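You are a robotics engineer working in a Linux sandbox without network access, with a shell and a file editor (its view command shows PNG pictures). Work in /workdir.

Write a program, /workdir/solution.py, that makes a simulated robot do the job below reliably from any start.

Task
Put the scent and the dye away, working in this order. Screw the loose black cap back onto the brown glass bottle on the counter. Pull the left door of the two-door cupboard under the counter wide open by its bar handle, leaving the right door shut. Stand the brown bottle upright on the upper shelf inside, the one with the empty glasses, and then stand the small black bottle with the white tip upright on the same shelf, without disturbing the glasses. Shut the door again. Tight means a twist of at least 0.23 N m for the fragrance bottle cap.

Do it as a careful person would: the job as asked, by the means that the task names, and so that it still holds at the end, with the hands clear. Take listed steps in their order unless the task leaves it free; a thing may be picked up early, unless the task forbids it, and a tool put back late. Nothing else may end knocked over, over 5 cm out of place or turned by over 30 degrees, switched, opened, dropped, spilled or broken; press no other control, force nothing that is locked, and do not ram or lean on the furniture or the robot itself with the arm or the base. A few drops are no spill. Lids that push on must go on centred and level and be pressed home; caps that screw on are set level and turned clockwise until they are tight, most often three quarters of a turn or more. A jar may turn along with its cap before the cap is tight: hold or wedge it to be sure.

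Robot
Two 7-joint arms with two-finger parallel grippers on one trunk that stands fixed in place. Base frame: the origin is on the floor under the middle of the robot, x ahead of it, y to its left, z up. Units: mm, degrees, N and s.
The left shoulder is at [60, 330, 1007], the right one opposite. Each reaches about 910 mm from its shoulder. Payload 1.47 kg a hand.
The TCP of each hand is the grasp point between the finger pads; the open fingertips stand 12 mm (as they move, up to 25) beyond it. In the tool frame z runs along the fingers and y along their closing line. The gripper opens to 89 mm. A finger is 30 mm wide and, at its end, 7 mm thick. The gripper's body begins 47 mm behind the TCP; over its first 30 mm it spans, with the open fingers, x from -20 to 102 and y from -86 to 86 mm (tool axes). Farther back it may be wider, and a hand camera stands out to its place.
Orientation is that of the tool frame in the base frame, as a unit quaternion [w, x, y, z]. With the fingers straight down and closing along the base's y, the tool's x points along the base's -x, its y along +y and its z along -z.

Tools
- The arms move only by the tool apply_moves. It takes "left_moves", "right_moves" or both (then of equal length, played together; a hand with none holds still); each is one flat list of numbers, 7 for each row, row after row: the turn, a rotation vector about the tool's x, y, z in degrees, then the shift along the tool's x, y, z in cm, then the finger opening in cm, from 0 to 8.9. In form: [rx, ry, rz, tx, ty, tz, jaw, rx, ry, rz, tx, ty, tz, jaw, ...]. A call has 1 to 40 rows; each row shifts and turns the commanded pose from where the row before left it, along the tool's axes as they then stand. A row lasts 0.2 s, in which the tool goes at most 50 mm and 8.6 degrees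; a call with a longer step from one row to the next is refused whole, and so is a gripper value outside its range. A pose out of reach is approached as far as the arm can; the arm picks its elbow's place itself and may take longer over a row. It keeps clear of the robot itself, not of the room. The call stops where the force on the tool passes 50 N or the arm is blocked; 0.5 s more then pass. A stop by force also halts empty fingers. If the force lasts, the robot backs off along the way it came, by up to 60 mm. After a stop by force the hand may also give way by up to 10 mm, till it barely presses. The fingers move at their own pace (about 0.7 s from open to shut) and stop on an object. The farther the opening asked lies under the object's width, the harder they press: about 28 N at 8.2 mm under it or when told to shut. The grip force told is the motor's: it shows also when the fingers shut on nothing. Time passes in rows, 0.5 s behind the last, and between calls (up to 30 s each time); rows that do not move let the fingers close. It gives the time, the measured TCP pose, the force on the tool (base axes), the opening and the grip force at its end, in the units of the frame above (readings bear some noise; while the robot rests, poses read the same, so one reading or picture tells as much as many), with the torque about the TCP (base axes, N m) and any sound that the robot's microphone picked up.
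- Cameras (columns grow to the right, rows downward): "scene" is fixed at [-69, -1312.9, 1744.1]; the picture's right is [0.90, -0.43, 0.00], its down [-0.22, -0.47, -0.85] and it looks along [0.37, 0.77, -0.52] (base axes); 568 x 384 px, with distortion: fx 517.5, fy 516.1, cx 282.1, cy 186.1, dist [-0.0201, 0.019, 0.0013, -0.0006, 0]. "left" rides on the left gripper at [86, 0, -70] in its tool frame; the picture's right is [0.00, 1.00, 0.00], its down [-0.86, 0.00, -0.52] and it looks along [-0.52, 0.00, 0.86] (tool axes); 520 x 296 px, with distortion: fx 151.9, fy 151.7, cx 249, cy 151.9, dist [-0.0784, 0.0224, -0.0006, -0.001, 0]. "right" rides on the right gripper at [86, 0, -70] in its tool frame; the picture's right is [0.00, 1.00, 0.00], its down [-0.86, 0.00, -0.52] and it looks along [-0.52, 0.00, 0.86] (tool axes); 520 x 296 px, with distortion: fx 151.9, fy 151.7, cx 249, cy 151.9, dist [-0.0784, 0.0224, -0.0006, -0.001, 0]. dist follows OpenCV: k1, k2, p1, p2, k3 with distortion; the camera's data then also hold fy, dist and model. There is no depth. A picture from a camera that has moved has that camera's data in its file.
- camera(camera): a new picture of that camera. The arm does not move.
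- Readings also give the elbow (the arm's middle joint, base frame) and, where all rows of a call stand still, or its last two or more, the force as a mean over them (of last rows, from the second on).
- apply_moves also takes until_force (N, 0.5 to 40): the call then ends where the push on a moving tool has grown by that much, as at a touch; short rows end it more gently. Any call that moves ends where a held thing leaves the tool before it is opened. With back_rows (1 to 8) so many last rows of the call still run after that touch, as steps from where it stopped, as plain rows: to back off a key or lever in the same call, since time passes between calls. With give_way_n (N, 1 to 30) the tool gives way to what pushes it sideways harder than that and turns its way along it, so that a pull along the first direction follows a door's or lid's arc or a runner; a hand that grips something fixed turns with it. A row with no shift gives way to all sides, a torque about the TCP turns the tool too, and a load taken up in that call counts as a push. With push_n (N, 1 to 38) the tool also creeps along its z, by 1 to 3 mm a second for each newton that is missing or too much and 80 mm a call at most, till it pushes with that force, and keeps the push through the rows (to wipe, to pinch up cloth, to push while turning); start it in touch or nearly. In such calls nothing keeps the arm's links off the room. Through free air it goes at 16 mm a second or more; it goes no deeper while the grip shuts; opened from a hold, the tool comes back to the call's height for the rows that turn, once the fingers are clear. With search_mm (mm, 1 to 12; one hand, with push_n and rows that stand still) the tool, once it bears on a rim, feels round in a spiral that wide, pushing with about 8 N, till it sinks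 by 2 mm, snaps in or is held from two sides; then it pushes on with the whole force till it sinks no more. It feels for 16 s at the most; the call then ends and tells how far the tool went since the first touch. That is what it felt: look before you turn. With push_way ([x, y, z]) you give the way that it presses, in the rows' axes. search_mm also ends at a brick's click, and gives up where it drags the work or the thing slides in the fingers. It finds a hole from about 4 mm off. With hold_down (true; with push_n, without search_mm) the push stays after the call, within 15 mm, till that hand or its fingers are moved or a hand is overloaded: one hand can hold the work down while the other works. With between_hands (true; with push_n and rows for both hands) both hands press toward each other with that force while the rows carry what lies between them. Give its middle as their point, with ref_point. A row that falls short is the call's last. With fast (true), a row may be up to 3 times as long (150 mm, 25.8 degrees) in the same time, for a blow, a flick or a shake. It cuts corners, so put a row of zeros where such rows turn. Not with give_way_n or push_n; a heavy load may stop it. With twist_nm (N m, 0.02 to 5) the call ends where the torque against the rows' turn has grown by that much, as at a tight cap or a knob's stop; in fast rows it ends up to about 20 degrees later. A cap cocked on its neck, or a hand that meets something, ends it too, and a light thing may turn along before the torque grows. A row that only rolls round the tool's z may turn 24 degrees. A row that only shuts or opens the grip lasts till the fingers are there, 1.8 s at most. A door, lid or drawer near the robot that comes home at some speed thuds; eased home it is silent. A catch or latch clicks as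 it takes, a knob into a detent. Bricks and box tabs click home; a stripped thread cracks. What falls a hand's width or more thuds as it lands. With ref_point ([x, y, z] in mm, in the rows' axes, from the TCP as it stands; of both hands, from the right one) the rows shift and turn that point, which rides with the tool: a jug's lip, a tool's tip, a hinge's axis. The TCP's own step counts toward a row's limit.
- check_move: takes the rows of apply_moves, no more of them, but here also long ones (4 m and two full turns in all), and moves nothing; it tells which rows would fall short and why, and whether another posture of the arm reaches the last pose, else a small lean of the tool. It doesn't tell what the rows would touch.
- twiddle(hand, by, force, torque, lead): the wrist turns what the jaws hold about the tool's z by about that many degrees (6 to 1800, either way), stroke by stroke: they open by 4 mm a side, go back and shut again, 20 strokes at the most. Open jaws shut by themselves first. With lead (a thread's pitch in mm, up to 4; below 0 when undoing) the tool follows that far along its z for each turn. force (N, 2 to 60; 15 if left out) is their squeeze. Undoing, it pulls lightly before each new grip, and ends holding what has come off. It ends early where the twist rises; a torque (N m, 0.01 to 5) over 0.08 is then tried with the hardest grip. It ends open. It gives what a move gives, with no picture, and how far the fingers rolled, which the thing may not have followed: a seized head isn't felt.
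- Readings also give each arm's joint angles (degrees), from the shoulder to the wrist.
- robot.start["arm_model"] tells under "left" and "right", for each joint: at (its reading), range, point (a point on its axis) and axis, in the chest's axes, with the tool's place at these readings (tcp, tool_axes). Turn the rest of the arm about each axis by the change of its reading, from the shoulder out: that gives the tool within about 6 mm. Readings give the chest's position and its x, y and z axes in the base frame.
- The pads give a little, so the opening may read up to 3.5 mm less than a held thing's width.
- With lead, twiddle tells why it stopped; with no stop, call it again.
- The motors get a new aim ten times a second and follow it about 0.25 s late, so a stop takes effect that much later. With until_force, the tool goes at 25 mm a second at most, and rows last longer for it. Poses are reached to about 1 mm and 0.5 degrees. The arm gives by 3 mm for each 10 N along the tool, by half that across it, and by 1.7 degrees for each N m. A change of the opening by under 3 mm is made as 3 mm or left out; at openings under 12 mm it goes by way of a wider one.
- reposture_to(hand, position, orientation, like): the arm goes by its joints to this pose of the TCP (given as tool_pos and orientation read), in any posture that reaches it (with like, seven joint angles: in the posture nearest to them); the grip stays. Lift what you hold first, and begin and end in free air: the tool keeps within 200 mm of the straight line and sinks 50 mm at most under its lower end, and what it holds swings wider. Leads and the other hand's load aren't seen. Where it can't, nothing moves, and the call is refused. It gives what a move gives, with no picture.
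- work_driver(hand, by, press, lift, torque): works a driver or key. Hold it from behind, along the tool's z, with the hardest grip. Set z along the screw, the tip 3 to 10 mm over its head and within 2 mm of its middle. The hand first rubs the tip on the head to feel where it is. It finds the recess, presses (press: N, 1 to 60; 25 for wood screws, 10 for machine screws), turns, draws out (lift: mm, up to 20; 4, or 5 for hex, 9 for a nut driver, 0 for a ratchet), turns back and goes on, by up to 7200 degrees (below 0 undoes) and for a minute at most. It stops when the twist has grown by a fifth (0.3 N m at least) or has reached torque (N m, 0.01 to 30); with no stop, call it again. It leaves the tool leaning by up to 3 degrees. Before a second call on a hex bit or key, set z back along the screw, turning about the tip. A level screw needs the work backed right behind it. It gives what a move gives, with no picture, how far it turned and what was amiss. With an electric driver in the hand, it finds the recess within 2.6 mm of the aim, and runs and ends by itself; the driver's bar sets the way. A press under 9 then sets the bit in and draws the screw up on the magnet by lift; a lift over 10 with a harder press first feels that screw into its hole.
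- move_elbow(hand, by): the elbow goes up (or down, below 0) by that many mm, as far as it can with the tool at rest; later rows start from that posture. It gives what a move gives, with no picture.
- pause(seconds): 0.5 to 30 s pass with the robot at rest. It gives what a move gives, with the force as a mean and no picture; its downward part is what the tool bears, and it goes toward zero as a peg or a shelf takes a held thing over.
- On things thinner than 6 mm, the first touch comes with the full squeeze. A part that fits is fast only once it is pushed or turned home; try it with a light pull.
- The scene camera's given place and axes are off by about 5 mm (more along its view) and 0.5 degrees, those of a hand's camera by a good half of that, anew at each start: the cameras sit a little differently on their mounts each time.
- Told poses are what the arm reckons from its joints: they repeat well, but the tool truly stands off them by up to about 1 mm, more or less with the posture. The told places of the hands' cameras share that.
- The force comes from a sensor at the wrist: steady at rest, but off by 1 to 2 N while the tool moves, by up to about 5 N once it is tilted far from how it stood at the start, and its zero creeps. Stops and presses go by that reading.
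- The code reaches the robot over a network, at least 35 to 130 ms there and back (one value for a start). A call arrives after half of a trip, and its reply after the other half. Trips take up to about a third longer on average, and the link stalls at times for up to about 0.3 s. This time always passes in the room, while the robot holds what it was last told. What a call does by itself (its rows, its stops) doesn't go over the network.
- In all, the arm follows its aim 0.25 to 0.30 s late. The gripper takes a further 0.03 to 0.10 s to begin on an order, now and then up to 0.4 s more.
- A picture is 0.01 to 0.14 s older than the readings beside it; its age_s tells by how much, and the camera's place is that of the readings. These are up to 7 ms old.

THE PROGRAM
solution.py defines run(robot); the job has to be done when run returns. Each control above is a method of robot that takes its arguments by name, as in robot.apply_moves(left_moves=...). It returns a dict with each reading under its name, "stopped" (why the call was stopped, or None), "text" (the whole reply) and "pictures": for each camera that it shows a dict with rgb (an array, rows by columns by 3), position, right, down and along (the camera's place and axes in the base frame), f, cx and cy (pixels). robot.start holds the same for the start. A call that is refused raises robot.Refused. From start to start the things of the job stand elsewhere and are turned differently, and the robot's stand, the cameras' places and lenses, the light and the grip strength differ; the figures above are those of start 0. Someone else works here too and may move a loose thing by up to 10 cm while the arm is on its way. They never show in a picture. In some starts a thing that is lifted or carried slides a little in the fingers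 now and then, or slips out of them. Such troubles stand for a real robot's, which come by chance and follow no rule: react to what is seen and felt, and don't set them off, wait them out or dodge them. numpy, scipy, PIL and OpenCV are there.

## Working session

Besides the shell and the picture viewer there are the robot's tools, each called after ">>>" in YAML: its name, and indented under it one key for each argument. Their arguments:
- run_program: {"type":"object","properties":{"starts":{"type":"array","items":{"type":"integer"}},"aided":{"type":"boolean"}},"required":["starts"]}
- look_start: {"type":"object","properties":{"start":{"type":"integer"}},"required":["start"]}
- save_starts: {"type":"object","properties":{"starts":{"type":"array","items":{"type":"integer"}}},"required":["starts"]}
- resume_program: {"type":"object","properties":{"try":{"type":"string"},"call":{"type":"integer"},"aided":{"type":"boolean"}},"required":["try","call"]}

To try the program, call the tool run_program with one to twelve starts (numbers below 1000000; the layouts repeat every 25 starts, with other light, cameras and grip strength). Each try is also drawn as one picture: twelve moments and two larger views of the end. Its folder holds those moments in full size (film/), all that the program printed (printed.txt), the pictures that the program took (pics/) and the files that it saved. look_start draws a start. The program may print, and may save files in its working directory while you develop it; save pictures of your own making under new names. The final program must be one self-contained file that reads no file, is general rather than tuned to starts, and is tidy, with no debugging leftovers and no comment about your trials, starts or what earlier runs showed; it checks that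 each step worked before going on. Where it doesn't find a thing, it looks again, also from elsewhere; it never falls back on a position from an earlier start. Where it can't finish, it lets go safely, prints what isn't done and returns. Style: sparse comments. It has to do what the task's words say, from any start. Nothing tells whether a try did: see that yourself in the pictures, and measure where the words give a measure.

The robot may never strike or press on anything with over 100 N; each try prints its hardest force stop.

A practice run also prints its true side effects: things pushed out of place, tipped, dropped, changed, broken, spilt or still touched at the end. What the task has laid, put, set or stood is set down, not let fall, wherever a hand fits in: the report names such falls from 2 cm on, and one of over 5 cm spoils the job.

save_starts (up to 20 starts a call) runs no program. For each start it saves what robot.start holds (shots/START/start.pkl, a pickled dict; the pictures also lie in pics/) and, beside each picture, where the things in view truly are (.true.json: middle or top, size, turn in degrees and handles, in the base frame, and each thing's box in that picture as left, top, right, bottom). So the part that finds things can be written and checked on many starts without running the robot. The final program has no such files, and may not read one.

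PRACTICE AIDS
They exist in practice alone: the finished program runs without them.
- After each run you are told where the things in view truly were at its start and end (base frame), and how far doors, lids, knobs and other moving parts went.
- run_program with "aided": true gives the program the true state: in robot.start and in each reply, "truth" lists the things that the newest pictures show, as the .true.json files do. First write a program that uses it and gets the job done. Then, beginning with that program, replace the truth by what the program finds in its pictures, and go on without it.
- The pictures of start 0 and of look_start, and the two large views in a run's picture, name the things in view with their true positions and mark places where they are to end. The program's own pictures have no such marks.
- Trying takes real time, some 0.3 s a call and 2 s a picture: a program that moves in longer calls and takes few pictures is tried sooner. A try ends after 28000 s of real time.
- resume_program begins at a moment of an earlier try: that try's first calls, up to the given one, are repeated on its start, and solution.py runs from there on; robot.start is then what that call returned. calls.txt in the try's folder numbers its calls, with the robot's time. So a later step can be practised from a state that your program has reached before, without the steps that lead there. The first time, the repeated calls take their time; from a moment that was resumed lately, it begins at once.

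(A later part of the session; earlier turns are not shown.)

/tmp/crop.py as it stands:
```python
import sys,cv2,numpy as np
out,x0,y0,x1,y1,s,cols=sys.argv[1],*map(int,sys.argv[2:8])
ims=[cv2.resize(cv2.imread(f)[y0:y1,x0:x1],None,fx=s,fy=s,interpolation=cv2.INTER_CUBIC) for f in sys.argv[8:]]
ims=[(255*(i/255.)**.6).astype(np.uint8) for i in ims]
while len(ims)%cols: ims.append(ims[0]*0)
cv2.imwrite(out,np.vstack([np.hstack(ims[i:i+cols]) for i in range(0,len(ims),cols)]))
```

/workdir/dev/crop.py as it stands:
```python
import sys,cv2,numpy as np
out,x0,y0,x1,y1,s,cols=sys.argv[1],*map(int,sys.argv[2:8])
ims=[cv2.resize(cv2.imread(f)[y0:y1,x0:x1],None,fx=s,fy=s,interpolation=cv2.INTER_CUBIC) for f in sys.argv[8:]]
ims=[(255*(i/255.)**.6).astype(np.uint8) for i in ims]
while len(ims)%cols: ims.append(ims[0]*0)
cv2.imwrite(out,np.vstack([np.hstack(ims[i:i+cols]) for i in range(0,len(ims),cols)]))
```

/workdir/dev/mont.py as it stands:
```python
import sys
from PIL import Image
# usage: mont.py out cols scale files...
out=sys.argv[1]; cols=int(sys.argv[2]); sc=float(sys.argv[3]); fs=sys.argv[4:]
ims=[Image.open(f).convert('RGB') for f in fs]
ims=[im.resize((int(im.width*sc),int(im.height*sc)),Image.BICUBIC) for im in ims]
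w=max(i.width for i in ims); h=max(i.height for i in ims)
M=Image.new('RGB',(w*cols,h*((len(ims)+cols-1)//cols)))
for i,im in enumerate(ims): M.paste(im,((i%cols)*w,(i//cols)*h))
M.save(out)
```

>>> run_program:
  starts: [1,5,7,8,17,10]

```text
start 1: the program ran to its end; ended at 372 s after 160 calls; force stops 0; side effects: none; picture: runs/032_start1/film.png
truly, at the start (base frame, mm): lemon fragrance bottle middle [783.0, -77.0, 960.0], turned -123.0 degrees; left wax counter cupboard door middle [632.0, -14.0, 510.0], turned to 0.0 degrees (shut 0.0, open 94.0); dye bottle middle [710.0, 63.0, 954.0], turned -90.0 degrees; dropper cap middle [710.0, 63.0, 989.0], turned -90.0 degrees
truly, at the end (base frame, mm): lemon fragrance bottle middle [699.0, -137.0, 569.0], turned -146.0 degrees; left wax counter cupboard door middle [632.0, -14.0, 510.0], turned to -0.0 degrees (shut 0.0, open 94.0); dye bottle middle [699.0, 25.0, 564.0], turned -62.0 degrees; fragrance bottle cap middle [699.0, -137.0, 615.0], turned -115.0 degrees; dropper cap middle [699.0, 25.0, 599.0], turned -62.0 degrees
truly, parts that move: left wax counter cupboard door turns from 0 (shut) to 94 (open) degrees: 0 at the start, 0 to 87.6 on the way, -0 at the end; right wax counter cupboard door turns from 0 (shut) to 94 (open) degrees: 0 at the start, 0 to 0 on the way, 0 at the end; top wax counter drawer slides from 0 (shut) to 475 (open) mm: 0 at the start, 0 to 0 on the way, 0 at the end; second wax counter drawer slides from 0 (shut) to 475 (open) mm: 0 at the start, 0 to 0 on the way, 0 at the end
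Trouble: the right hand was stopped (stopped in row 5 (right hand): the held thing left the tool; the commanded pose is now the measured one).
Done.

start 5: the program ran to its end; ended at 420 s after 190 calls; force stops 0; side effects: none; picture: runs/032_start5/film.png
truly, at the start (base frame, mm): lemon fragrance bottle middle [794.0, 555.0, 960.0], turned 130.0 degrees; left wax counter cupboard door middle [598.0, 437.0, 510.0], turned to 0.0 degrees (shut 0.0, open 94.0); dye bottle middle [710.0, 611.0, 954.0], turned -45.0 degrees
truly, at the end (base frame, mm): lemon fragrance bottle middle [588.0, 537.0, 569.0], turned 96.0 degrees; left wax counter cupboard door middle [598.0, 437.0, 510.0], turned to -0.0 degrees (shut 0.0, open 94.0); dye bottle middle [695.0, 473.0, 564.0], turned -46.0 degrees; fragrance bottle cap middle [588.0, 537.0, 615.0], turned -43.0 degrees; dropper cap middle [695.0, 473.0, 599.0], turned -46.0 degrees
truly, parts that move: left wax counter cupboard door turns from 0 (shut) to 94 (open) degrees: 0 at the start, 0 to 87.8 on the way, -0 at the end; top wax counter drawer slides from 0 (shut) to 475 (open) mm: 0 at the start, 0 to 0 on the way, 0 at the end; right wax counter cupboard door turns from 0 (shut) to 94 (open) degrees: 0 at the start, 0 to 0 on the way, 0 at the end; second wax counter drawer slides from 0 (shut) to 475 (open) mm: 0 at the start, 0 to 0 on the way, 0 at the end; third wax counter drawer slides from 0 (shut) to 475 (open) mm: 0 at the start, 0 to 0 on the way, 0 at the end
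Done.

start 7: the program ran to its end; ended at 380 s after 173 calls; force stops 0; side effects: none; picture: runs/032_start7/film.png
truly, at the start (base frame, mm): lemon fragrance bottle middle [801.0, 54.0, 960.0], turned 74.0 degrees; left wax counter cupboard door middle [532.0, -14.0, 510.0], turned to 0.0 degrees (shut 0.0, open 94.0); dye bottle middle [610.0, 131.0, 954.0], turned -90.0 degrees; dropper cap middle [610.0, 131.0, 989.0], turned -90.0 degrees; fragrance bottle cap middle [610.0, -220.0, 919.0], turned -90.0 degrees
truly, at the end (base frame, mm): lemon fragrance bottle middle [662.0, 68.0, 569.0], turned 99.0 degrees; left wax counter cupboard door middle [532.0, -14.0, 510.0], turned to -0.0 degrees (shut 0.0, open 94.0); dye bottle middle [598.0, 25.0, 564.0], turned -89.0 degrees; dropper cap middle [598.0, 25.0, 599.0], turned -89.0 degrees; fragrance bottle cap middle [662.0, 68.0, 615.0], turned -86.0 degrees
truly, parts that move: left wax counter cupboard door turns from 0 (shut) to 94 (open) degrees: 0 at the start, 0 to 66.9 on the way, -0 at the end; top wax counter drawer slides from 0 (shut) to 475 (open) mm: 0 at the start, 0 to 0 on the way, 0 at the end; right wax counter cupboard door turns from 0 (shut) to 94 (open) degrees: 0 at the start, 0 to 0 on the way, 0 at the end; second wax counter drawer slides from 0 (shut) to 475 (open) mm: 0 at the start, 0 to 0 on the way, 0 at the end; third wax counter drawer slides from 0 (shut) to 475 (open) mm: 0 at the start, 0 to 0 on the way, 0 at the end
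Done.

start 8: the program ran to its end; ended at 374 s after 228 calls; force stops 0; side effects: none; picture: runs/032_start8/film.png
truly, at the start (base frame, mm): lemon fragrance bottle middle [835.0, 66.0, 960.0], turned 96.0 degrees; left wax counter cupboard door middle [632.0, -64.0, 510.0], turned to 0.0 degrees (shut 0.0, open 94.0); dye bottle middle [747.0, -20.0, 954.0], turned -90.0 degrees
truly, at the end (base frame, mm): lemon fragrance bottle middle [631.0, -123.0, 960.0], turned 69.0 degrees; left wax counter cupboard door middle [632.0, -64.0, 510.0], turned to 0.0 degrees (shut 0.0, open 94.0); dye bottle middle [747.0, -20.0, 954.0], turned -90.0 degrees; dropper cap middle [747.0, -20.0, 989.0], turned -90.0 degrees; fragrance bottle cap middle [693.0, -9.0, 919.0], turned 44.0 degrees; candle wick middle [1003.0, -80.0, 973.0], turned -90.0 degrees; wick tin middle [1003.0, -64.0, 940.0], turned -90.0 degrees
truly, parts that move: left wax counter cupboard door turns from 0 (shut) to 94 (open) degrees: 0 at the start, 0 to 0 on the way, 0 at the end; top wax counter drawer slides from 0 (shut) to 475 (open) mm: 0 at the start, 0 to 0 on the way, 0 at the end; second wax counter drawer slides from 0 (shut) to 475 (open) mm: 0 at the start, 0 to 0 on the way, 0 at the end
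Trouble: the cap was not gripped (opening 32.8 mm).
Trouble: the cap was not gripped (opening 31.3 mm).
Trouble: the cap was not gripped (opening 36.5 mm).
Trouble: the cap was not gripped (opening 20.9 mm).
Trouble: the cap was not gripped (opening 20.9 mm).
Trouble: the cap was not gripped (opening 20.9 mm).
Trouble: the cap was not gripped (opening 20.9 mm).
Not done: tightening the cap, opening the door, shelving the brown bottle, shelving the dye, shutting the door.

start 17: the program ran to its end; ended at 381 s after 164 calls; force stops 0; side effects: none; picture: runs/032_start17/film.png
truly, at the start (base frame, mm): lemon fragrance bottle middle [468.0, -823.0, 960.0], turned 115.0 degrees; left wax counter cupboard door middle [508.0, -527.0, 510.0], turned to 0.0 degrees (shut 0.0, open 94.0); dye bottle middle [678.0, -636.0, 954.0], turned -135.0 degrees
truly, at the end (base frame, mm): lemon fragrance bottle middle [611.0, -521.0, 569.0], turned 17.0 degrees; left wax counter cupboard door middle [508.0, -527.0, 510.0], turned to -0.0 degrees (shut 0.0, open 94.0); dye bottle middle [496.0, -635.0, 564.0], turned -151.0 degrees; fragrance bottle cap middle [611.0, -521.0, 615.0], turned 136.0 degrees; dropper cap middle [496.0, -635.0, 599.0], turned -151.0 degrees
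truly, parts that move: left wax counter cupboard door turns from 0 (shut) to 94 (open) degrees: 0 at the start, 0 to 88 on the way, -0 at the end; right wax counter cupboard door turns from 0 (shut) to 94 (open) degrees: 0 at the start, 0 to 0 on the way, 0 at the end; top wax counter drawer slides from 0 (shut) to 475 (open) mm: 0 at the start, 0 to 0 on the way, 0 at the end; second wax counter drawer slides from 0 (shut) to 475 (open) mm: 0 at the start, 0 to 0 on the way, 0 at the end; third wax counter drawer slides from 0 (shut) to 475 (open) mm: 0 at the start, 0 to 0 on the way, 0 at the end
Done.

start 10: the program ran to its end; ended at 288 s after 119 calls; force stops 0; side effects: none; picture: runs/032_start10/film.png
truly, at the start (base frame, mm): lemon fragrance bottle middle [868.0, -14.0, 960.0], turned -36.0 degrees; left wax counter cupboard door middle [532.0, 87.0, 510.0], turned to 0.0 degrees (shut 0.0, open 94.0); dye bottle middle [610.0, 83.0, 954.0], turned -90.0 degrees; fragrance bottle cap middle [610.0, -120.0, 919.0], turned -90.0 degrees; dropper cap middle [610.0, 83.0, 989.0], turned -90.0 degrees
truly, at the end (base frame, mm): lemon fragrance bottle middle [599.0, 164.0, 569.0], turned 77.0 degrees; left wax counter cupboard door middle [532.0, 87.0, 510.0], turned to -0.0 degrees (shut 0.0, open 94.0); dye bottle middle [627.0, 45.0, 564.0], turned -75.0 degrees; fragrance bottle cap middle [599.0, 164.0, 615.0], turned 1.0 degrees; dropper cap middle [627.0, 45.0, 599.0], turned -75.0 degrees
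truly, parts that move: left wax counter cupboard door turns from 0 (shut) to 94 (open) degrees: 0 at the start, 0 to 66.6 on the way, -0 at the end; right wax counter cupboard door turns from 0 (shut) to 94 (open) degrees: 0 at the start, 0 to 0 on the way, 0 at the end; second wax counter drawer slides from 0 (shut) to 475 (open) mm: 0 at the start, 0 to 0 on the way, 0 at the end; third wax counter drawer slides from 0 (shut) to 475 (open) mm: 0 at the start, 0 to 0 on the way, 0 at the end; top wax counter drawer slides from 0 (shut) to 475 (open) mm: 0 at the start, 0 to 0 on the way, 0 at the end
Done.
```

```bash
cd /workdir; cut -c1-230 runs/032_start8/log.txt | head -120
```

```text
   survey (array([622.1, 123.5,   0. ]), 0.3) {'bottle': [835.7, 66.2], 'dye': [744.5, -20.5], 'cap': [707.2, -268.8]}
   #1 t5.6 apply_ l7  p[309.8, 370.4, 1247.2] F[-0.2, 0.1, 0.2] T[-0.01, -0.03, 0.0] w88.7/0 
  > left to park the left hand n302 cost 0.2 lead True tag  q [  34.  -35.  -21.   97.  -13.  116. -129.] dev 0.4
   #2 t13.5 apply_ l24  p[789.6, 119.3, 1074.3] F[0.3, -0.2, -0.4] T[-0.01, 0.03, -0.05] w76.0/0 
  > left to the bottle n336 cost 1.2 lead True tag [-49.  28.] q [ 31.  32. -29.  81.  85.  46. -90.] dev 2.0
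   look 3 bottle {'bottle': [838.6, 62.2], 'dye': [744.5, -20.5], 'cap': [707.2, -268.8]}
   #4 t15.5 apply_ l3  p[793.0, 116.6, 989.8] F[-0.1, 0.1, -0.2] T[-0.01, 0.0, -0.02] w76.0/0 
   look 5 bottle {'bottle': [838.2, 62.4], 'dye': [744.5, -20.5], 'cap': [707.2, -268.8]}
   #6 t18.6 apply_ l4  p[837.7, 61.8, 951.4] F[-0.3, -0.4, 0.5] T[0.07, 0.05, 0.01] w76.0/0 
   #7 t20.4 apply_ l1  p[837.6, 61.6, 950.4] F[0.1, 0.0, -0.5] T[-0.06, -0.01, -0.03] w44.4/28 
   fit open bottle [-0.6  0.7 -5.1] 0.61
   #9 t22.1 apply_ l3  p[837.2, 61.2, 975.1] F[-0.1, -0.5, -1.7] T[0.03, 0.0, 0.03] w44.4/28 
   fit open bottle [-0.6 -0.1 -0.2 -0.7] 0.63
   #11 t27.4 apply_ l10  p[643.5, -126.6, 973.8] F[-0.3, -0.4, -1.6] T[0.04, 0.02, 0.02] w44.4/28 
  > left to set the bottle down n233 cost 2.1 lead True tag [ 643. -126.  910.] q [  42.   35.  -17.   87.   89.   49. -107.] dev 0.8
   fit open bottle [ 0.4 -0.3 -0.5 -0. ] 0.52
   #13 t30.3 apply_ l11 {'until_force': 4.0} p[644.0, -126.4, 950.5] F[0.0, -0.2, -0.5] T[0.0, 0.01, 0.0] w44.4/28 stopped in row 9 (left hand): the force on the tool changed by as much
   fit open bottle [ 0.7  0.1  0.1 -1.9] 0.51
   #15 t32.2 apply_ l1  p[644.0, -126.4, 950.5] F[-0.3, -0.1, -0.5] T[0.01, 0.01, -0.01] w75.7/0 
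   #16 t33.6 apply_ l3  p[631.6, -66.3, 983.6] F[0.0, 0.0, -0.4] T[0.01, 0.03, -0.04] w75.7/0 
   fit open bottle [-0.   0.8 -3.5] 0.52
   #18 t35.5 apply_ l4  p[628.7, -56.9, 1074.5] F[-0.1, -0.3, -0.9] T[-0.04, 0.03, -0.02] w75.7/0 
   #19 t41.8 apply_ l18  p[309.4, 368.5, 1246.4] F[0.1, -0.4, 0.1] T[0.05, -0.03, 0.01] w75.7/0 
  > left to park the left hand n328 cost 0.5 lead True tag  q [  35.  -35.  -21.   97.  -13.  116. -119.] dev 0.7
   #20 t50.6 apply_ r28  p[682.6, -275.4, 1075.4] F[0.2, -0.8, 0.5] T[0.1, 0.04, 0.02] w47.6/0 
  > right to the cap n258 cost 1.3 lead True tag [15. 76.] q [ 38.  24. -45.  79.  22.  71. -23.] dev 0.6
   look 21 cap {'dye': [744.5, -20.5], 'cap': [710.4, -267.9], 'bottle': [644.0, -126.1]}
   #22 t53.5 apply_ r7  p[704.5, -269.6, 941.2] F[0.1, -0.8, 0.1] T[0.11, 0.0, 0.03] w47.6/0 
   #23 t54.7 apply_ r1  p[704.2, -269.3, 940.8] F[0.0, -0.5, 0.0] T[0.08, 0.0, 0.02] w27.3/28 
   #24 t56.0 apply_ r3  p[703.8, -269.3, 965.0] F[0.0, -0.8, -0.4] T[0.12, -0.02, 0.03] w27.3/28 
   #25 t58.4 apply_ r2  p[684.2, -288.2, 965.0] F[-0.2, -0.3, -0.3] T[0.05, -0.05, 0.01] w27.3/28 
  > right to set the cap down n344 cost 0.8 lead True tag [ 689. -286.  910.] q [ 35.  26. -40.  93.  27.  56. -39.] dev 0.6
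   #26 t60.9 apply_ r12 {'until_force': 4.0} p[684.0, -288.6, 941.0] F[-0.2, -0.5, 0.6] T[0.05, -0.03, 0.01] w27.3/28 stopped in row 9 (right hand): the force on the tool changed by as muc
   #27 t61.9 apply_ r1  p[684.0, -288.6, 940.9] F[-0.2, -0.4, -0.1] T[0.06, -0.04, 0.01] w47.6/0 
   #28 t63.1 apply_ r3  p[668.1, -296.1, 1007.9] F[0.5, 0.0, -0.6] T[0.01, 0.05, 0.01] w47.6/0 
   #29 t64.4 apply_ r3  p[666.0, -297.4, 1075.6] F[0.1, -0.3, -0.2] T[0.06, 0.0, 0.01] w47.6/0 
   #30 t67.4 apply_ r4  p[644.8, -127.2, 1086.4] F[0.4, -1.0, 0.2] T[0.1, 0.04, -0.01] w75.7/0 
  > right to the bottle n228 cost 1.3 lead True tag 90 q [ 35.  38. -32.  48.  19.  98. -34.] dev 1.4
   look 31 bottle {'dye': [744.5, -20.5], 'bottle': [640.0, -119.3], 'cap': [689.8, -285.9]}
   #32 t70.5 apply_ r6  p[639.3, -117.5, 975.8] F[0.8, -0.5, 0.3] T[0.09, 0.11, 0.0] w75.7/0 
   #33 t71.7 apply_ r1  p[639.3, -117.3, 976.0] F[0.7, -0.3, 0.1] T[0.06, 0.03, 0.0] w46.7/28 
   #34 t72.9 apply_ r1  p[639.3, -117.3, 976.0] F[0.3, -0.3, 0.0] T[0.06, 0.04, 0.0] w76.3/0 
   #35 t74.6 apply_ r5  p[639.6, -117.2, 976.3] F[0.1, -0.5, 0.2] T[0.08, 0.0, -0.01] w76.3/0 
   #36 t76.3 apply_ r1  p[639.3, -117.3, 975.6] F[0.3, -0.1, 0.1] T[0.04, -0.01, 0.0] w44.7/28 
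   #37 t77.5 apply_ r1  p[639.3, -117.3, 975.7] F[0.1, -0.2, 0.0] T[0.03, 0.02, 0.0] w75.7/0 
   #38 t79.0 apply_ r4  p[639.2, -116.6, 1084.2] F[0.2, -0.1, -0.2] T[0.04, 0.03, 0.0] w75.7/0 
   #39 t82.2 apply_ r5  p[690.2, -285.2, 1076.0] F[0.3, 0.1, 0.4] T[0.0, 0.03, 0.0] w47.6/0 
  > right to the cap n229 cost 1.3 lead True tag -90 q [ 22.  44. -44.  42.  29. 101.  23.] dev 2.5
   look 40 cap {'dye': [744.5, -20.5], 'bottle': [639.3, -117.3], 'cap': [691.9, -286.1]}
   #41 t85.3 apply_ r7  p[691.5, -287.0, 937.7] F[-0.1, -0.5, 0.5] T[0.08, -0.01, 0.01] w47.6/0 
   #42 t86.4 apply_ r1  p[691.5, -286.9, 937.7] F[0.2, -0.3, 0.2] T[0.06, 0.02, 0.0] w27.5/28 
   #43 t87.4 apply_ r1  p[691.5, -286.9, 937.6] F[0.2, -0.3, 0.2] T[0.05, 0.02, 0.0] w48.1/0 
   #44 t89.2 apply_ r5  p[691.7, -287.8, 937.9] F[0.0, -0.1, -0.6] T[0.03, 0.0, 0.0] w48.1/0 
   #45 t90.7 apply_ r1  p[692.2, -287.0, 938.1] F[-0.1, -0.2, -0.3] T[0.04, -0.01, 0.0] w27.5/27 
   #46 t92.0 apply_ r3  p[691.6, -287.7, 962.6] F[0.3, -0.3, 0.0] T[0.04, 0.04, 0.0] w27.5/28 
   #47 t93.5 apply_ r4  p[692.1, -286.7, 1067.0] F[-0.2, -0.3, 0.1] T[0.05, -0.03, 0.01] w27.5/28 
   #48 t99.9 apply_ r5  p[639.6, -117.2, 1069.1] F[0.0, -1.0, 0.2] T[0.14, -0.01, 0.01] w27.5/27 
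  > right to the neck n117 cost 0.7 lead True tag 93.0 q [ 35.  35. -27.  55.  15.  93. -47.] dev 2.4
   look 49 bottle {'dye': [744.5, -20.5], 'bottle': [635.4, -117.5]}
   #50 t102.1 apply_ r2  p[638.9, -116.7, 1052.1] F[0.3, -0.2, -0.1] T[0.04, 0.03, 0.0] w27.5/28 
   #51 t103.2 pause r {'seconds': 0.5} p[640.0, -117.5, 1052.0] F[0.1, -0.4, 0.2] T[0.06, 0.01, 0.01] w27.5/28 
   #52 t106.0 apply_ r14 {'until_force': 3.0} p[639.7, -117.4, 1035.1] F[0.2, -0.8, 0.8] T[0.13, 0.06, 0.0] w27.5/28 stopped in row 11 (right hand): the force on the tool changed by as mu
   #53 t107.0 apply_ r1  p[639.7, -117.4, 1035.0] F[0.4, -0.8, 0.3] T[0.12, 0.06, 0.0] w47.6/0 
   #54 t107.8 apply_ r1  p[639.9, -117.4, 1028.3] F[0.2, -0.6, -0.2] T[0.1, 0.03, 0.0] w47.6/0 
   #55 t109.5 apply_ r5  p[639.7, -117.9, 1028.2] F[0.0, -0.8, 0.4] T[0.11, 0.0, 0.0] w47.6/0 
   #56 t110.5 apply_ r1  p[639.8, -117.3, 1028.2] F[-0.1, -0.3, 1.0] T[0.05, 0.04, -0.01] w32.8/28 
Trouble: the cap was not gripped (opening 32.8 mm).
   #57 t111.5 apply_ r1  p[639.8, -117.3, 1028.1] F[0.3, -0.4, 0.1] T[0.06, 0.04, 0.0] w58.0/0 
   #58 t113.4 apply_ r7  p[639.2, -117.9, 1118.9] F[0.2, -0.1, 0.1] T[0.01, 0.02, 0.0] w58.0/0  right hand out of reach, approached as far as the arm can: row 6 (row 6: the arm is stretched; short by 15.0 mm and 0.0 degrees)
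   survey (array([622.1, 123.5,   0. ]), 0.3) {'dye': [745.4, -21.5], 'bottle': [634.5, -123.9]}
   #62 t117.5 apply_ r3  p[634.4, -124.0, 1085.1] F[-0.2, -0.3, 0.7] T[0.04, -0.02, 0.01] w76.0/0 
  > right to the bottle n216 cost 1.6 lead True tag 90 q [  28.   32.  -15.   53.    8.   95. -119.] dev 5.8
   look 63 bottle {'dye': [745.4, -21.5], 'bottle': [633.1, -124.2]}
   #64 t119.7 apply_ r5  p[633.6, -122.8, 981.0] F[-0.5, -0.4, 6.6] T[0.09, -0.06, -0.01] w76.0/0 
   #65 t121.5 apply_ r1  p[633.5, -122.6, 981.3] F[-0.8, -0.4, 7.0] T[0.13, 0.02, 0.0] w44.7/28 
   #66 t122.9 apply_ r1  p[633.4, -122.3, 981.4] F[-0.1, -0.6, 0.9] T[0.08, -0.02, 0.0] w75.7/0 
   #67 t124.7 apply_ r5  p[633.8, -123.9, 980.7] F[1.1, 0.0, 5.1] T[0.02, 0.05, 0.02] w75.7/0 
   #68 t126.4 apply_ r1  p[634.2, -123.7, 981.1] F[0.3, 0.5, 6.5] T[-0.09, -0.12, 0.01] w46.7/28 
   #69 t127.9 apply_ r1  p[634.0, -123.5, 981.5] F[-0.3, 0.4, 1.2] T[-0.02, -0.04, 0.0] w76.3/0 
   #70 t129.5 apply_ r4  p[633.7, -123.8, 1080.0] F[0.1, -0.1, 0.2] T[0.03, 0.02, 0.0] w76.3/0 
   #71 t133.5 apply_ r7  p[634.8, -123.6, 1074.8] F[0.1, -0.1, 0.3] T[0.02, 0.0, 0.0] w38.3/0 
  > right to the cap n19 cost 1.5 lead True tag  q [ 34.  32. -24.  57.  13.  93.   7.] dev 1.0
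   look 72 bottle {'dye': [745.4, -21.5], 'bottle': [633.2, -122.5]}
   #73 t135.3 apply_ r2  p[633.7, -123.1, 1025.5] F[0.3, -0.1, -0.1] T[0.02, 0.03, 0.0] w38.3/0 
   #74 t141.7 apply_ l26  p[488.5, -44.3, 1100.3] F[0.2, 0.2, 0.0] T[-0.01, 0.04, -0.11] w75.7/0 
  > left to hold the bottle n18 cost 1.7 lead True tag [-28.  13.  42.] q [ 86.   1. -30. 138.  42. -43. -26.] dev 8.5
   #75 t144.5 apply_ l11  p[635.6, -123.3, 951.3] F[-0.1, -0.7, -0.4] T[-0.01, -0.02, 0.02] w75.7/0 
   #76 t146.2 apply_ l1  p[635.8, -123.0, 952.4] F[0.0, 0.1, 2.4] T[-0.05, 0.07, -0.05] w46.4/28 
   #77 t147.4 pause l {'seconds': 0.5} p[635.8, -123.0, 952.4] F[0.0, 0.2, 2.3] T[-0.06, 0.06, -0.05] w46.4/27 
   #78 t148.4 apply_ r1  p[634.3, -124.0, 1025.6] F[0.9, -1.7, 1.3] T[0.02, -0.02, 0.0] w31.3/28 
   #79 t149.4 apply_ l1  p[635.5, -123.2, 951.7] F[-0.1, -0.1, -0.5] T[-0.04, -0.02, -0.05] w75.7/0 
   #80 t152.0 apply_ l9  p[488.7, -46.2, 1100.5] F[-0.1, 0.1, -0.1] T[-0.02, 0.03, -0.08] w75.7/0 
   #81 t153.1 apply_ r1  p[634.1, -123.7, 1024.5] F[0.0, -0.3, 0.4] T[0.06, -0.01, 0.0] w37.7/0 
   #82 t154.3 apply_ r3  p[634.2, -123.6, 1084.7] F[0.0, -0.2, -0.2] T[0.03, -0.01, 0.0] w37.7/0 
Trouble: the cap was not gripped (opening 31.3 mm).
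   survey (array([622.1, 123.5,   0. ]), 0.3) {'dye': [750.3, -18.1], 'bottle': [636.5, -120.8]}
   #86 t159.1 apply_ r4  p[636.9, -120.9, 1086.8] F[-0.1, -0.3, -0.2] T[0.06, -0.02, 0.0] w75.7/0 
  > right to the bottle n214 cost 1.1 lead True tag -90 q [ 30.  34. -18.  52.  10.  96. -15.] dev 0.6
   look 87 bottle {'dye': [750.3, -18.1], 'bottle': [631.7, -119.2]}
   #88 t161.3 apply_ r6  p[631.6, -119.0, 980.4] F[-0.4, -0.6, 6.7] T[0.06, 0.01, 0.0] w75.7/0 
   #89 t163.1 apply_ r1  p[631.9, -119.3, 980.9] F[-0.1, -0.6, 6.6] T[-0.12, -0.11, -0.01] w45.2/28 
   #90 t164.8 apply_ r1  p[631.8, -119.1, 981.3] F[0.0, -0.1, 1.2] T[0.02, 0.02, 0.0] w75.7/0 
   #91 t166.6 apply_ r5  p[631.8, -118.8, 980.7] F[0.4, 0.2, 6.2] T[0.04, -0.01, -0.01] w75.7/0 
   #92 t168.7 apply_ r1  p[631.5, -118.6, 980.7] F[-1.2, -1.1, 7.1] T[0.02, 0.23, -0.01] w46.7/28 
   #93 t170.2 apply_ r1  p[631.2, -118.7, 981.4] F[0.2, -0.9, 1.5] T[0.12, 0.02, -0.01] w76.0/0 
   #94 t171.9 apply_ r4  p[630.5, -119.2, 1078.7] F[-0.1, -0.4, 0.5] T[0.06, -0.02, 0.0] w76.0/0 
   #95 t180.0 apply_ r26  p[632.4, -118.5, 1076.1] F[0.2, -0.3, 0.2] T[0.05, 0.02, -0.01] w38.0/0 
  > right to the cap n28 cost 1.6 lead True tag  q [ 32.  32. -20.  57.  11.  93.   8.] dev 2.3
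   look 96 bottle {'dye': [750.3, -18.1], 'bottle': [629.8, -115.5]}
   #97 t181.8 apply_ r2  p[632.2, -120.0, 1025.6] F[0.5, 0.0, 0.1] T[0.05, 0.07, -0.01] w38.0/0 
   #98 t183.0 apply_ l1  p[486.0, -41.5, 1100.7] F[0.0, -0.6, -0.2] T[0.0, 0.02, 0.0] w75.7/0 
  > left to hold the bottle n22 cost 1.1 lead True tag [-28.  13.  42.] q [ 77.   0. -21. 139.  43. -43. -27.] dev 0.8
   #99 t185.9 apply_ l11  p[632.2, -118.4, 952.1] F[-0.2, -0.3, 0.2] T[0.0, 0.05, -0.01] w75.7/0 
   #100 t187.6 apply_ l1  p[631.8, -118.8, 951.9] F[-0.4, -2.2, 0.0] T[0.01, 0.02, -0.05] w46.7/27 
   #101 t188.8 pause l {'seconds': 0.5} p[631.9, -118.7, 951.9] F[-0.4, -2.5, -0.1] T[0.02, 0.02, -0.02] w46.7/28 
   #102 t194.4 apply_ r1  p[632.2, -119.1, 1025.3] F[-0.1, 0.3, 1.1] T[0.35, 0.06, 0.05] w36.5/28 
   #103 t195.4 apply_ l1  p[631.7, -117.9, 951.7] F[0.0, -0.5, -0.3] T[0.0, 0.0, -0.01] w76.0/0 
   #104 t197.9 apply_ l9  p[485.4, -42.2, 1099.1] F[0.0, -0.4, 0.0] T[0.02, 0.05, 0.0] w76.0/0 
   #105 t199.2 apply_ r1  p[632.3, -120.1, 1024.4] F[-0.5, -0.2, 0.5] T[0.0, -0.08, -0.01] w37.7/0 
   #106 t200.6 apply_ r3  p[632.2, -119.9, 1085.4] F[0.3, -0.5, 0.5] T[0.08, 0.05, 0.0] w37.7/0 
```

View /workdir/runs/032_start8/film.png

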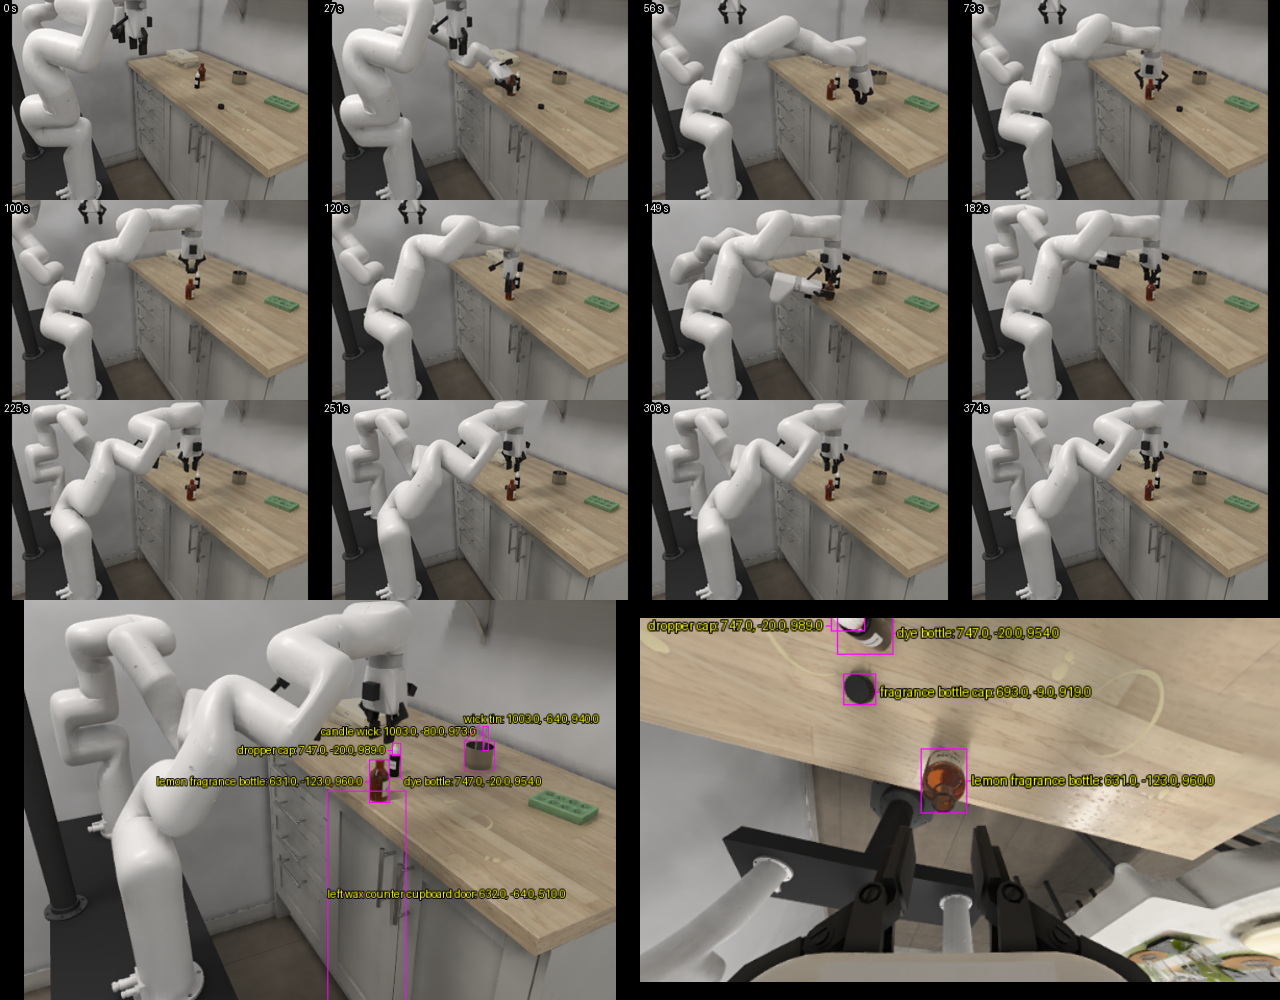

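```bash
cd /workdir; ls runs/032_start8/pics | grep png | head -40 | tr '\n' ' '; sed -n 120,150p runs/032_start8/log.txt | cut -c1-200; grep -h "until_force': 3.0" runs/03*/log.txt | cut -c1-150
```

```text
000_left.png 000_right.png 000_scene.png 005_left.png 007_left.png 011_left.png 013_left.png 016_left.png 018_left.png 022_left.png 028_right.png 041_right.png 052_right.png 064_right.png 076_scene.png 077_left.png 078_right.png 080_right.png 092_right.png 105_scene.png 106_left.png 107_right.png 109_right.png 120_right.png 133_scene.png 134_left.png 135_right.png 137_right.png 160_right.png 173_scene.png 174_left.png 175_right.png 177_right.png 187_right.png 199_scene.png 200_left.png 201_right.png 203_right.png 213_right.png 224_scene.png    #106 t200.6 apply_ r3  p[632.2, -119.9, 1085.4] F[0.3, -0.5, 0.5] T[0.08, 0.05, 0.0] w37.7/0 
Trouble: the cap was not gripped (opening 36.5 mm).
   survey (array([622.1, 123.5,   0. ]), 0.3) {'dye': [749.5, -18.4], 'bottle': [644.8, -129.4]}
   #110 t206.2 apply_ r7  p[644.8, -129.2, 1085.5] F[0.2, -0.4, 0.3] T[0.06, 0.03, -0.01] w75.7/0 
  > right to the bottle n232 cost 1.2 lead True tag -90 q [ 26.  35. -14.  49.   8.  97. -30.] dev 0.7
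   look 111 bottle {'dye': [749.5, -18.4], 'bottle': [640.9, -128.4]}
   #112 t208.3 apply_ r5  p[640.3, -128.8, 977.0] F[-0.1, -0.3, 0.5] T[0.05, -0.01, -0.01] w75.7/0 
   #113 t210.1 apply_ r1  p[640.3, -128.6, 976.6] F[0.1, -0.1, 0.2] T[0.01, -0.01, 0.0] w46.7/28 
   #114 t211.3 apply_ r1  p[640.3, -128.6, 976.6] F[-0.1, 0.0, 0.1] T[0.01, -0.01, 0.0] w76.0/0 
   #115 t212.9 apply_ r5  p[640.8, -129.1, 977.0] F[0.1, 0.0, 0.0] T[0.0, 0.0, -0.01] w76.0/0 
   #116 t214.7 apply_ r1  p[640.7, -128.9, 976.9] F[0.9, -0.5, 2.4] T[0.01, -0.07, -0.01] w45.2/28 
   #117 t215.7 apply_ r1  p[640.6, -128.9, 976.4] F[0.0, 0.0, 0.5] T[0.01, 0.0, 0.0] w76.0/0 
   #118 t217.1 apply_ r4  p[640.7, -128.9, 1083.9] F[0.1, -0.4, -0.4] T[0.07, 0.0, 0.0] w76.0/0 
   #119 t221.0 apply_ r5  p[635.9, -114.9, 1093.8] F[0.1, -0.3, 0.7] T[0.03, 0.0, -0.01] w38.0/0 
   #120 t222.1 repost r  dev 0.2 p[635.3, -112.3, 1088.9] F[0.2, 0.6, 0.7] T[-0.07, 0.03, 0.0] w38.0/0 
   #121 t223.6 apply_ r4  p[635.1, -115.0, 1082.0] F[0.4, -0.7, 0.5] T[0.11, 0.05, -0.01] w38.0/0 
   #122 t224.6 repost r  dev 0.6 p[635.7, -114.6, 1077.9] F[0.1, 0.2, 0.5] T[-0.03, 0.0, 0.0] w38.0/0 
   #123 t226.0 apply_ r4  p[635.8, -117.1, 1072.9] F[0.2, -0.3, -0.1] T[0.05, 0.03, -0.01] w38.0/0 
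   #124 t227.1 repost r  dev 0.8 p[636.5, -117.5, 1070.8] F[0.2, -0.2, 0.0] T[0.03, 0.02, -0.01] w38.0/0 
   #125 t228.5 apply_ r4  p[636.1, -120.5, 1068.9] F[-0.1, -0.2, 0.2] T[0.04, -0.02, -0.01] w38.0/0 
   #126 t229.5 repost r  dev 2.0 p[636.9, -121.0, 1068.2] F[0.2, 0.1, 0.1] T[-0.01, 0.02, 0.0] w38.0/0 
   #127 t230.7 apply_ r3  p[637.8, -123.4, 1068.7] F[-0.1, 0.0, 0.2] T[0.0, -0.01, 0.0] w38.0/0 
   #128 t231.8 repost r  dev 3.2 p[638.8, -124.9, 1070.6] F[-0.1, -0.4, 0.3] T[0.06, -0.03, 0.0] w38.0/0 
   #129 t233.1 apply_ r3  p[640.2, -128.0, 1074.5] F[0.5, 0.2, 0.2] T[-0.02, 0.07, 0.0] w38.0/0 
   #130 t234.0 repost r  dev 3.4 p[640.3, -128.3, 1075.3] F[0.3, -0.5, 0.3] T[0.09, 0.03, 0.0] w38.0/0 
   #131 t234.8 apply_ r1  p[640.7, -129.0, 1073.9] F[0.6, -0.6, 0.8] T[0.08, 0.07, 0.0] w38.0/0 
  > right to the cap n24 cost 2.7 lead False tag  q [ -7.  40.  51.  54. -30.  98.  16.] dev 3.9
   look 132 bottle {'dye': [749.5, -18.4], 'bottle': [636.9, -127.0]}
   #133 t236.4 apply_ r2  p[640.2, -128.3, 1025.7] F[0.5, -0.2, 0.5] T[0.03, 0.07, 0.0] w38.0/0 
   #134 t237.9 apply_ l2  p[484.1, -76.0, 1101.1] F[-0.1, -0.4, -0.5] T[-0.03, -0.01, -0.01] w76.0/0 
  > left to hold the bottle n18 cost 1.2 lead True tag [-18.  13.  42.] q [ 81.  12. -16. 123.  69. -49. -42.] dev 0.5
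   #51 t89.3 apply_ r14 {'until_force': 3.0} p[633.3, -92.6, 1038.5] F[0.0, 0.3, 0.4] T[-0.04, 0.02, 0.01] w28.3/28 stopped in row 9 (right hand): the
   #54 t95.3 apply_ r9 {'until_force': 3.0} p[632.6, -93.1, 1028.3] F[0.2, 0.1, 0.2] T[-0.04, 0.01, 0.02] w28.3/28 stopped in row 9 (right hand): the 
   #43 t78.9 apply_ r14 {'until_force': 3.0} p[340.6, -854.0, 1037.2] F[0.1, -0.1, 0.3] T[0.0, 0.02, -0.01] w28.3/27 stopped in row 9 (right hand): th
   #46 t85.0 apply_ r9 {'until_force': 3.0} p[339.5, -854.3, 1027.1] F[0.0, 0.2, 0.2] T[-0.03, 0.01, -0.01] w28.3/27 stopped in row 9 (right hand): th
   #42 t70.5 apply_ r14 {'until_force': 3.0} p[591.0, -25.6, 1037.1] F[-0.3, -0.3, 0.4] T[0.0, -0.03, 0.0] w28.5/28 stopped in row 9 (right hand): the
   #44 t73.8 apply_ r6 {'until_force': 3.0} p[590.4, -25.5, 1026.9] F[-0.2, -0.2, 0.3] T[-0.02, 0.0, 0.01] w28.5/28 stopped in row 6 (right hand): the
   #54 t96.3 apply_ l14 {'until_force': 3.0} p[674.6, 447.6, 1027.6] F[0.3, -0.2, 0.5] T[0.04, 0.02, 0.0] w27.5/24 stopped in row 14 (left hand): the 
   #41 t73.9 apply_ r15 {'until_force': 3.0} p[602.3, -21.2, 1038.4] F[0.1, 0.0, 0.8] T[0.0, 0.01, 0.0] w27.7/28 stopped in row 10 (right hand): the f
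   #44 t78.7 apply_ r9 {'until_force': 3.0} p[602.0, -22.4, 1038.2] F[0.2, -0.2, 0.6] T[0.02, 0.02, 0.01] w27.7/28 stopped in row 3 (right hand): the 
   #46 t82.0 apply_ r6 {'until_force': 3.0} p[602.3, -23.1, 1028.2] F[-0.1, -0.3, 0.0] T[0.06, 0.01, 0.01] w27.7/28 stopped in row 6 (right hand): the
   #54 t103.4 apply_ r14 {'until_force': 3.0} p[638.8, -120.0, 1039.0] F[0.2, -0.7, 0.8] T[0.09, 0.03, 0.0] w28.1/28 stopped in row 9 (right hand): th
   #56 t106.8 apply_ r6 {'until_force': 3.0} p[638.8, -120.0, 1028.9] F[0.4, -0.4, 0.5] T[0.02, 0.04, 0.01] w28.1/28 stopped in row 6 (right hand): th
   #51 t94.4 apply_ r14 {'until_force': 3.0} p[632.0, -89.3, 1028.3] F[0.1, 0.1, 0.2] T[-0.04, -0.01, 0.01] w27.1/28 stopped in row 14 (right hand): t
   #41 t79.9 apply_ r14 {'until_force': 3.0} p[572.2, -277.2, 1027.7] F[0.5, -0.2, 0.7] T[-0.02, 0.04, 0.01] w27.6/28 stopped in row 13 (right hand): 
   #43 t82.0 apply_ r14 {'until_force': 3.0} p[339.8, -854.4, 1037.2] F[-0.3, 0.2, -0.1] T[-0.03, -0.05, -0.01] w28.3/27 stopped in row 9 (right hand)
   #45 t85.4 apply_ r6 {'until_force': 3.0} p[340.0, -855.1, 1027.2] F[0.0, -0.9, 0.7] T[0.13, -0.02, 0.0] w28.3/27 stopped in row 6 (right hand): the
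   #54 t100.1 apply_ l14 {'until_force': 3.0} p[674.9, 451.7, 1037.5] F[-0.2, -0.1, 0.7] T[0.02, 0.0, 0.0] w27.5/24 stopped in row 9 (left hand): the 
   #57 t105.1 apply_ l9 {'until_force': 3.0} p[675.4, 449.7, 1037.4] F[0.0, 0.1, 0.8] T[0.02, 0.03, 0.0] w27.5/24 stopped in row 4 (left hand): the fo
   #60 t111.2 apply_ l9 {'until_force': 3.0} p[676.0, 450.6, 1027.4] F[0.4, -0.1, 0.2] T[0.03, 0.03, 0.0] w27.5/24 stopped in row 9 (left hand): the f
   #41 t77.0 apply_ r14 {'until_force': 3.0} p[604.3, -22.4, 1037.8] F[0.3, 0.0, 0.6] T[0.03, 0.04, 0.0] w27.7/27 stopped in row 9 (right hand): the f
   #43 t80.1 apply_ r6 {'until_force': 3.0} p[604.4, -22.9, 1027.7] F[-0.4, 0.1, 0.3] T[-0.03, 0.0, 0.0] w27.7/28 stopped in row 5 (right hand): the f
   #52 t106.0 apply_ r14 {'until_force': 3.0} p[639.7, -117.4, 1035.1] F[0.2, -0.8, 0.8] T[0.13, 0.06, 0.0] w27.5/28 stopped in row 11 (right hand): t
```

```bash
cd /workdir; P=runs/032_start8/pics; python3 dev/mont.py /tmp/m.png 2 1.5 $P/052_right.png $P/064_right.png $P/078_right.png $P/080_right.png $P/092_right.png $P/107_right.png; sed -n 50,60p runs/032_start8/calls.txt | cut -c1-200
```

```text
50 102.1 s apply_moves
51 103.2 s pause
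52 106.0 s apply_moves
53 107.0 s apply_moves
54 107.8 s apply_moves
55 109.5 s apply_moves
56 110.5 s apply_moves
57 111.5 s apply_moves
58 113.4 s apply_moves
59 113.5 s camera
60 113.7 s camera
```

View /tmp/m.png

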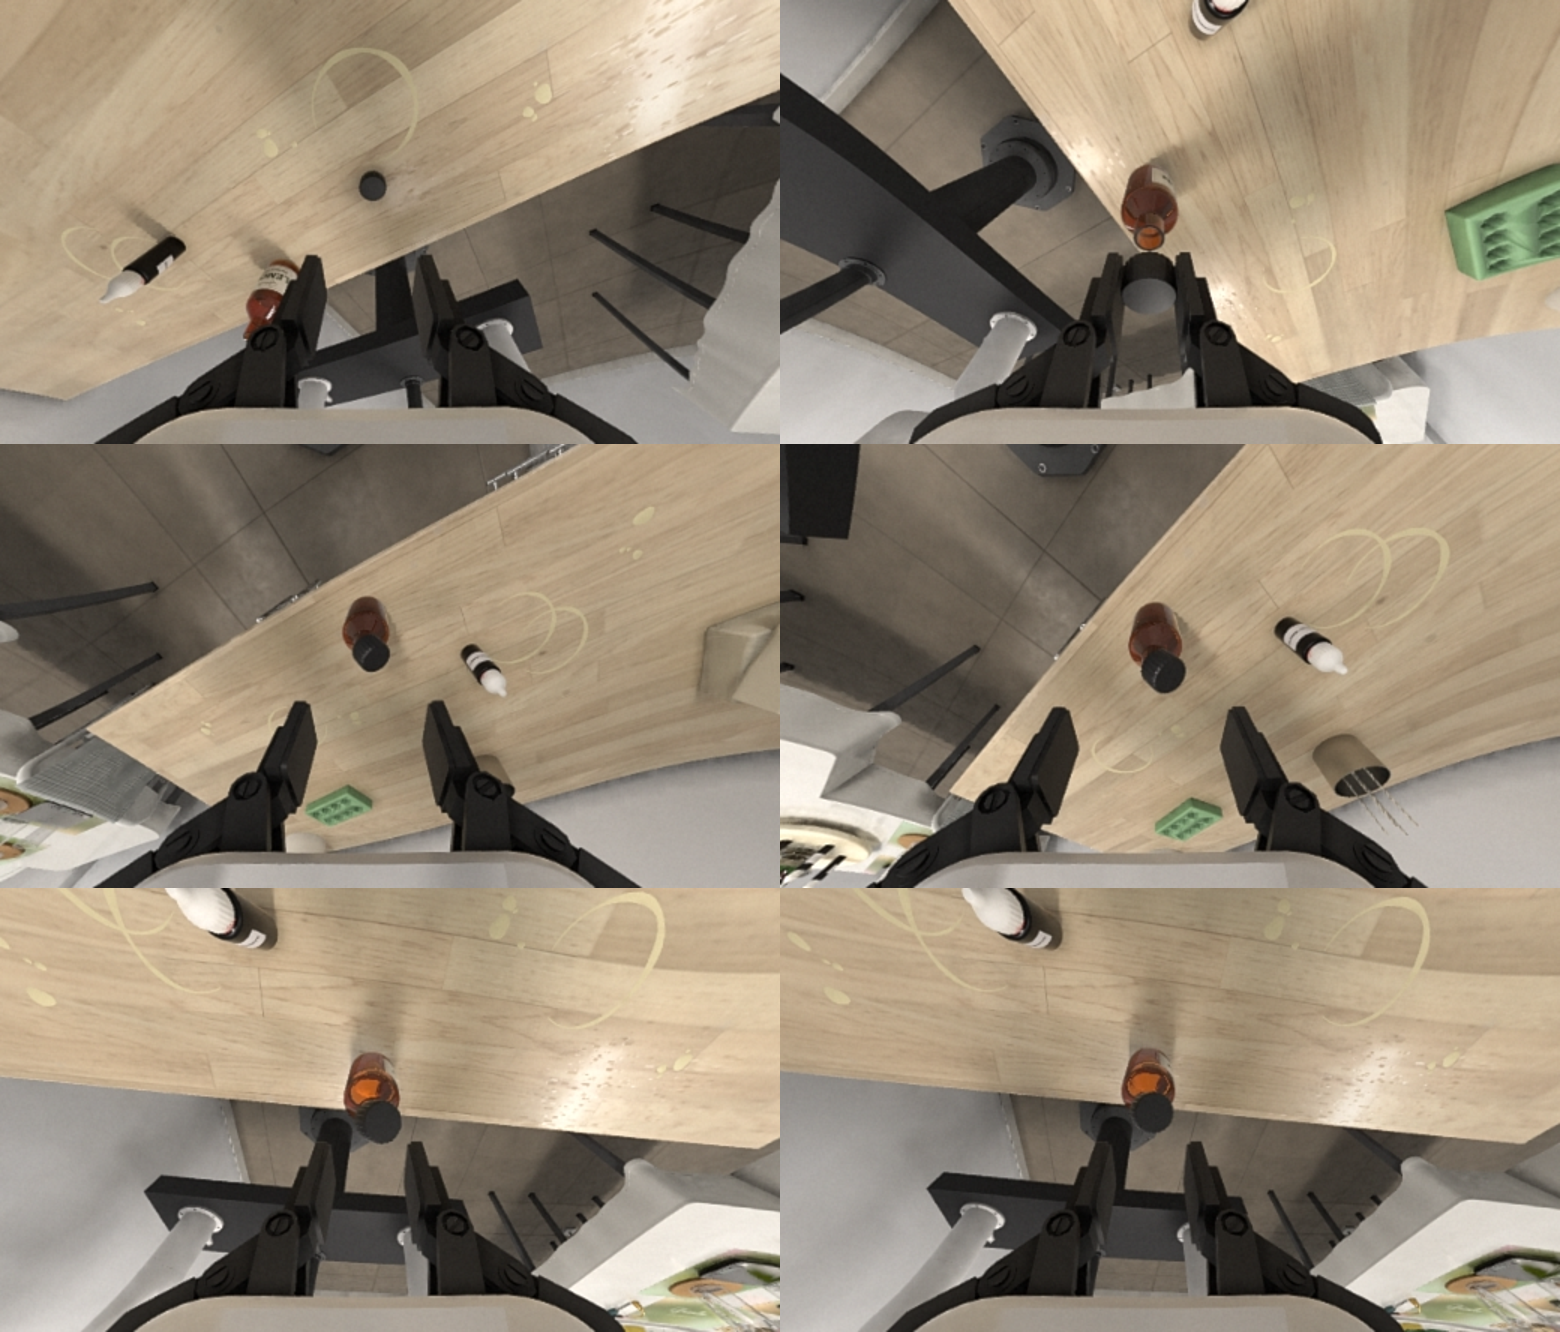

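```bash
cd /workdir; for s in 1 5 7 8 17 10; do n=$(grep -A1 "to the neck" runs/032_start$s/log.txt | grep -o "look [0-9]*" | head -1 | cut -d' ' -f2); echo $s $n $(grep -c camera <(head -$n runs/032_start$s/calls.txt)); done; for s in 1 5 7 17 10; do ls runs/032_start$s/pics | grep png | head -20 | tr '\n' ' '; echo; done
```

```text
1 48 11
5 51 12
7 38 10
8 49 11
17 40 11
10 38 10
000_left.png 000_right.png 000_scene.png 004_right.png 006_right.png 010_right.png 012_right.png 015_right.png 017_right.png 021_right.png 025_right.png 038_right.png 049_right.png 061_right.png 077_right.png 099_right.png 114_right.png 116_right.png 119_right.png 121_right.png 
000_left.png 000_right.png 000_scene.png 005_left.png 007_left.png 011_left.png 013_left.png 016_left.png 018_left.png 022_left.png 026_left.png 039_left.png 051_left.png 053_left.png 066_left.png 088_left.png 092_left.png 094_left.png 120_left.png 122_left.png 
000_left.png 000_right.png 000_scene.png 005_right.png 007_right.png 011_right.png 013_right.png 016_right.png 018_right.png 022_right.png 026_right.png 037_right.png 049_right.png 067_right.png 104_right.png 119_right.png 121_right.png 124_right.png 126_right.png 129_right.png 
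000_left.png 000_right.png 000_scene.png 005_right.png 007_right.png 010_right.png 013_right.png 016_right.png 018_right.png 021_right.png 024_right.png 029_right.png 040_right.png 052_right.png 070_right.png 073_right.png 075_right.png 097_right.png 100_right.png 103_right.png 
000_left.png 000_right.png 000_scene.png 005_right.png 007_right.png 011_right.png 013_right.png 016_right.png 018_right.png 022_right.png 026_right.png 037_right.png 049_right.png 064_right.png 088_right.png 103_right.png 105_right.png 108_right.png 110_right.png 113_right.png 
```

```bash
cd /workdir; R=runs/032_start; python3 dev/crop.py /tmp/m.png 190 110 310 260 4 3 ${R}8/pics/064_right.png ${R}1/pics/061_right.png ${R}5/pics/066_left.png ${R}7/pics/049_right.png ${R}17/pics/052_right.png ${R}10/pics/049_right.png
```

```text
(no output)
```

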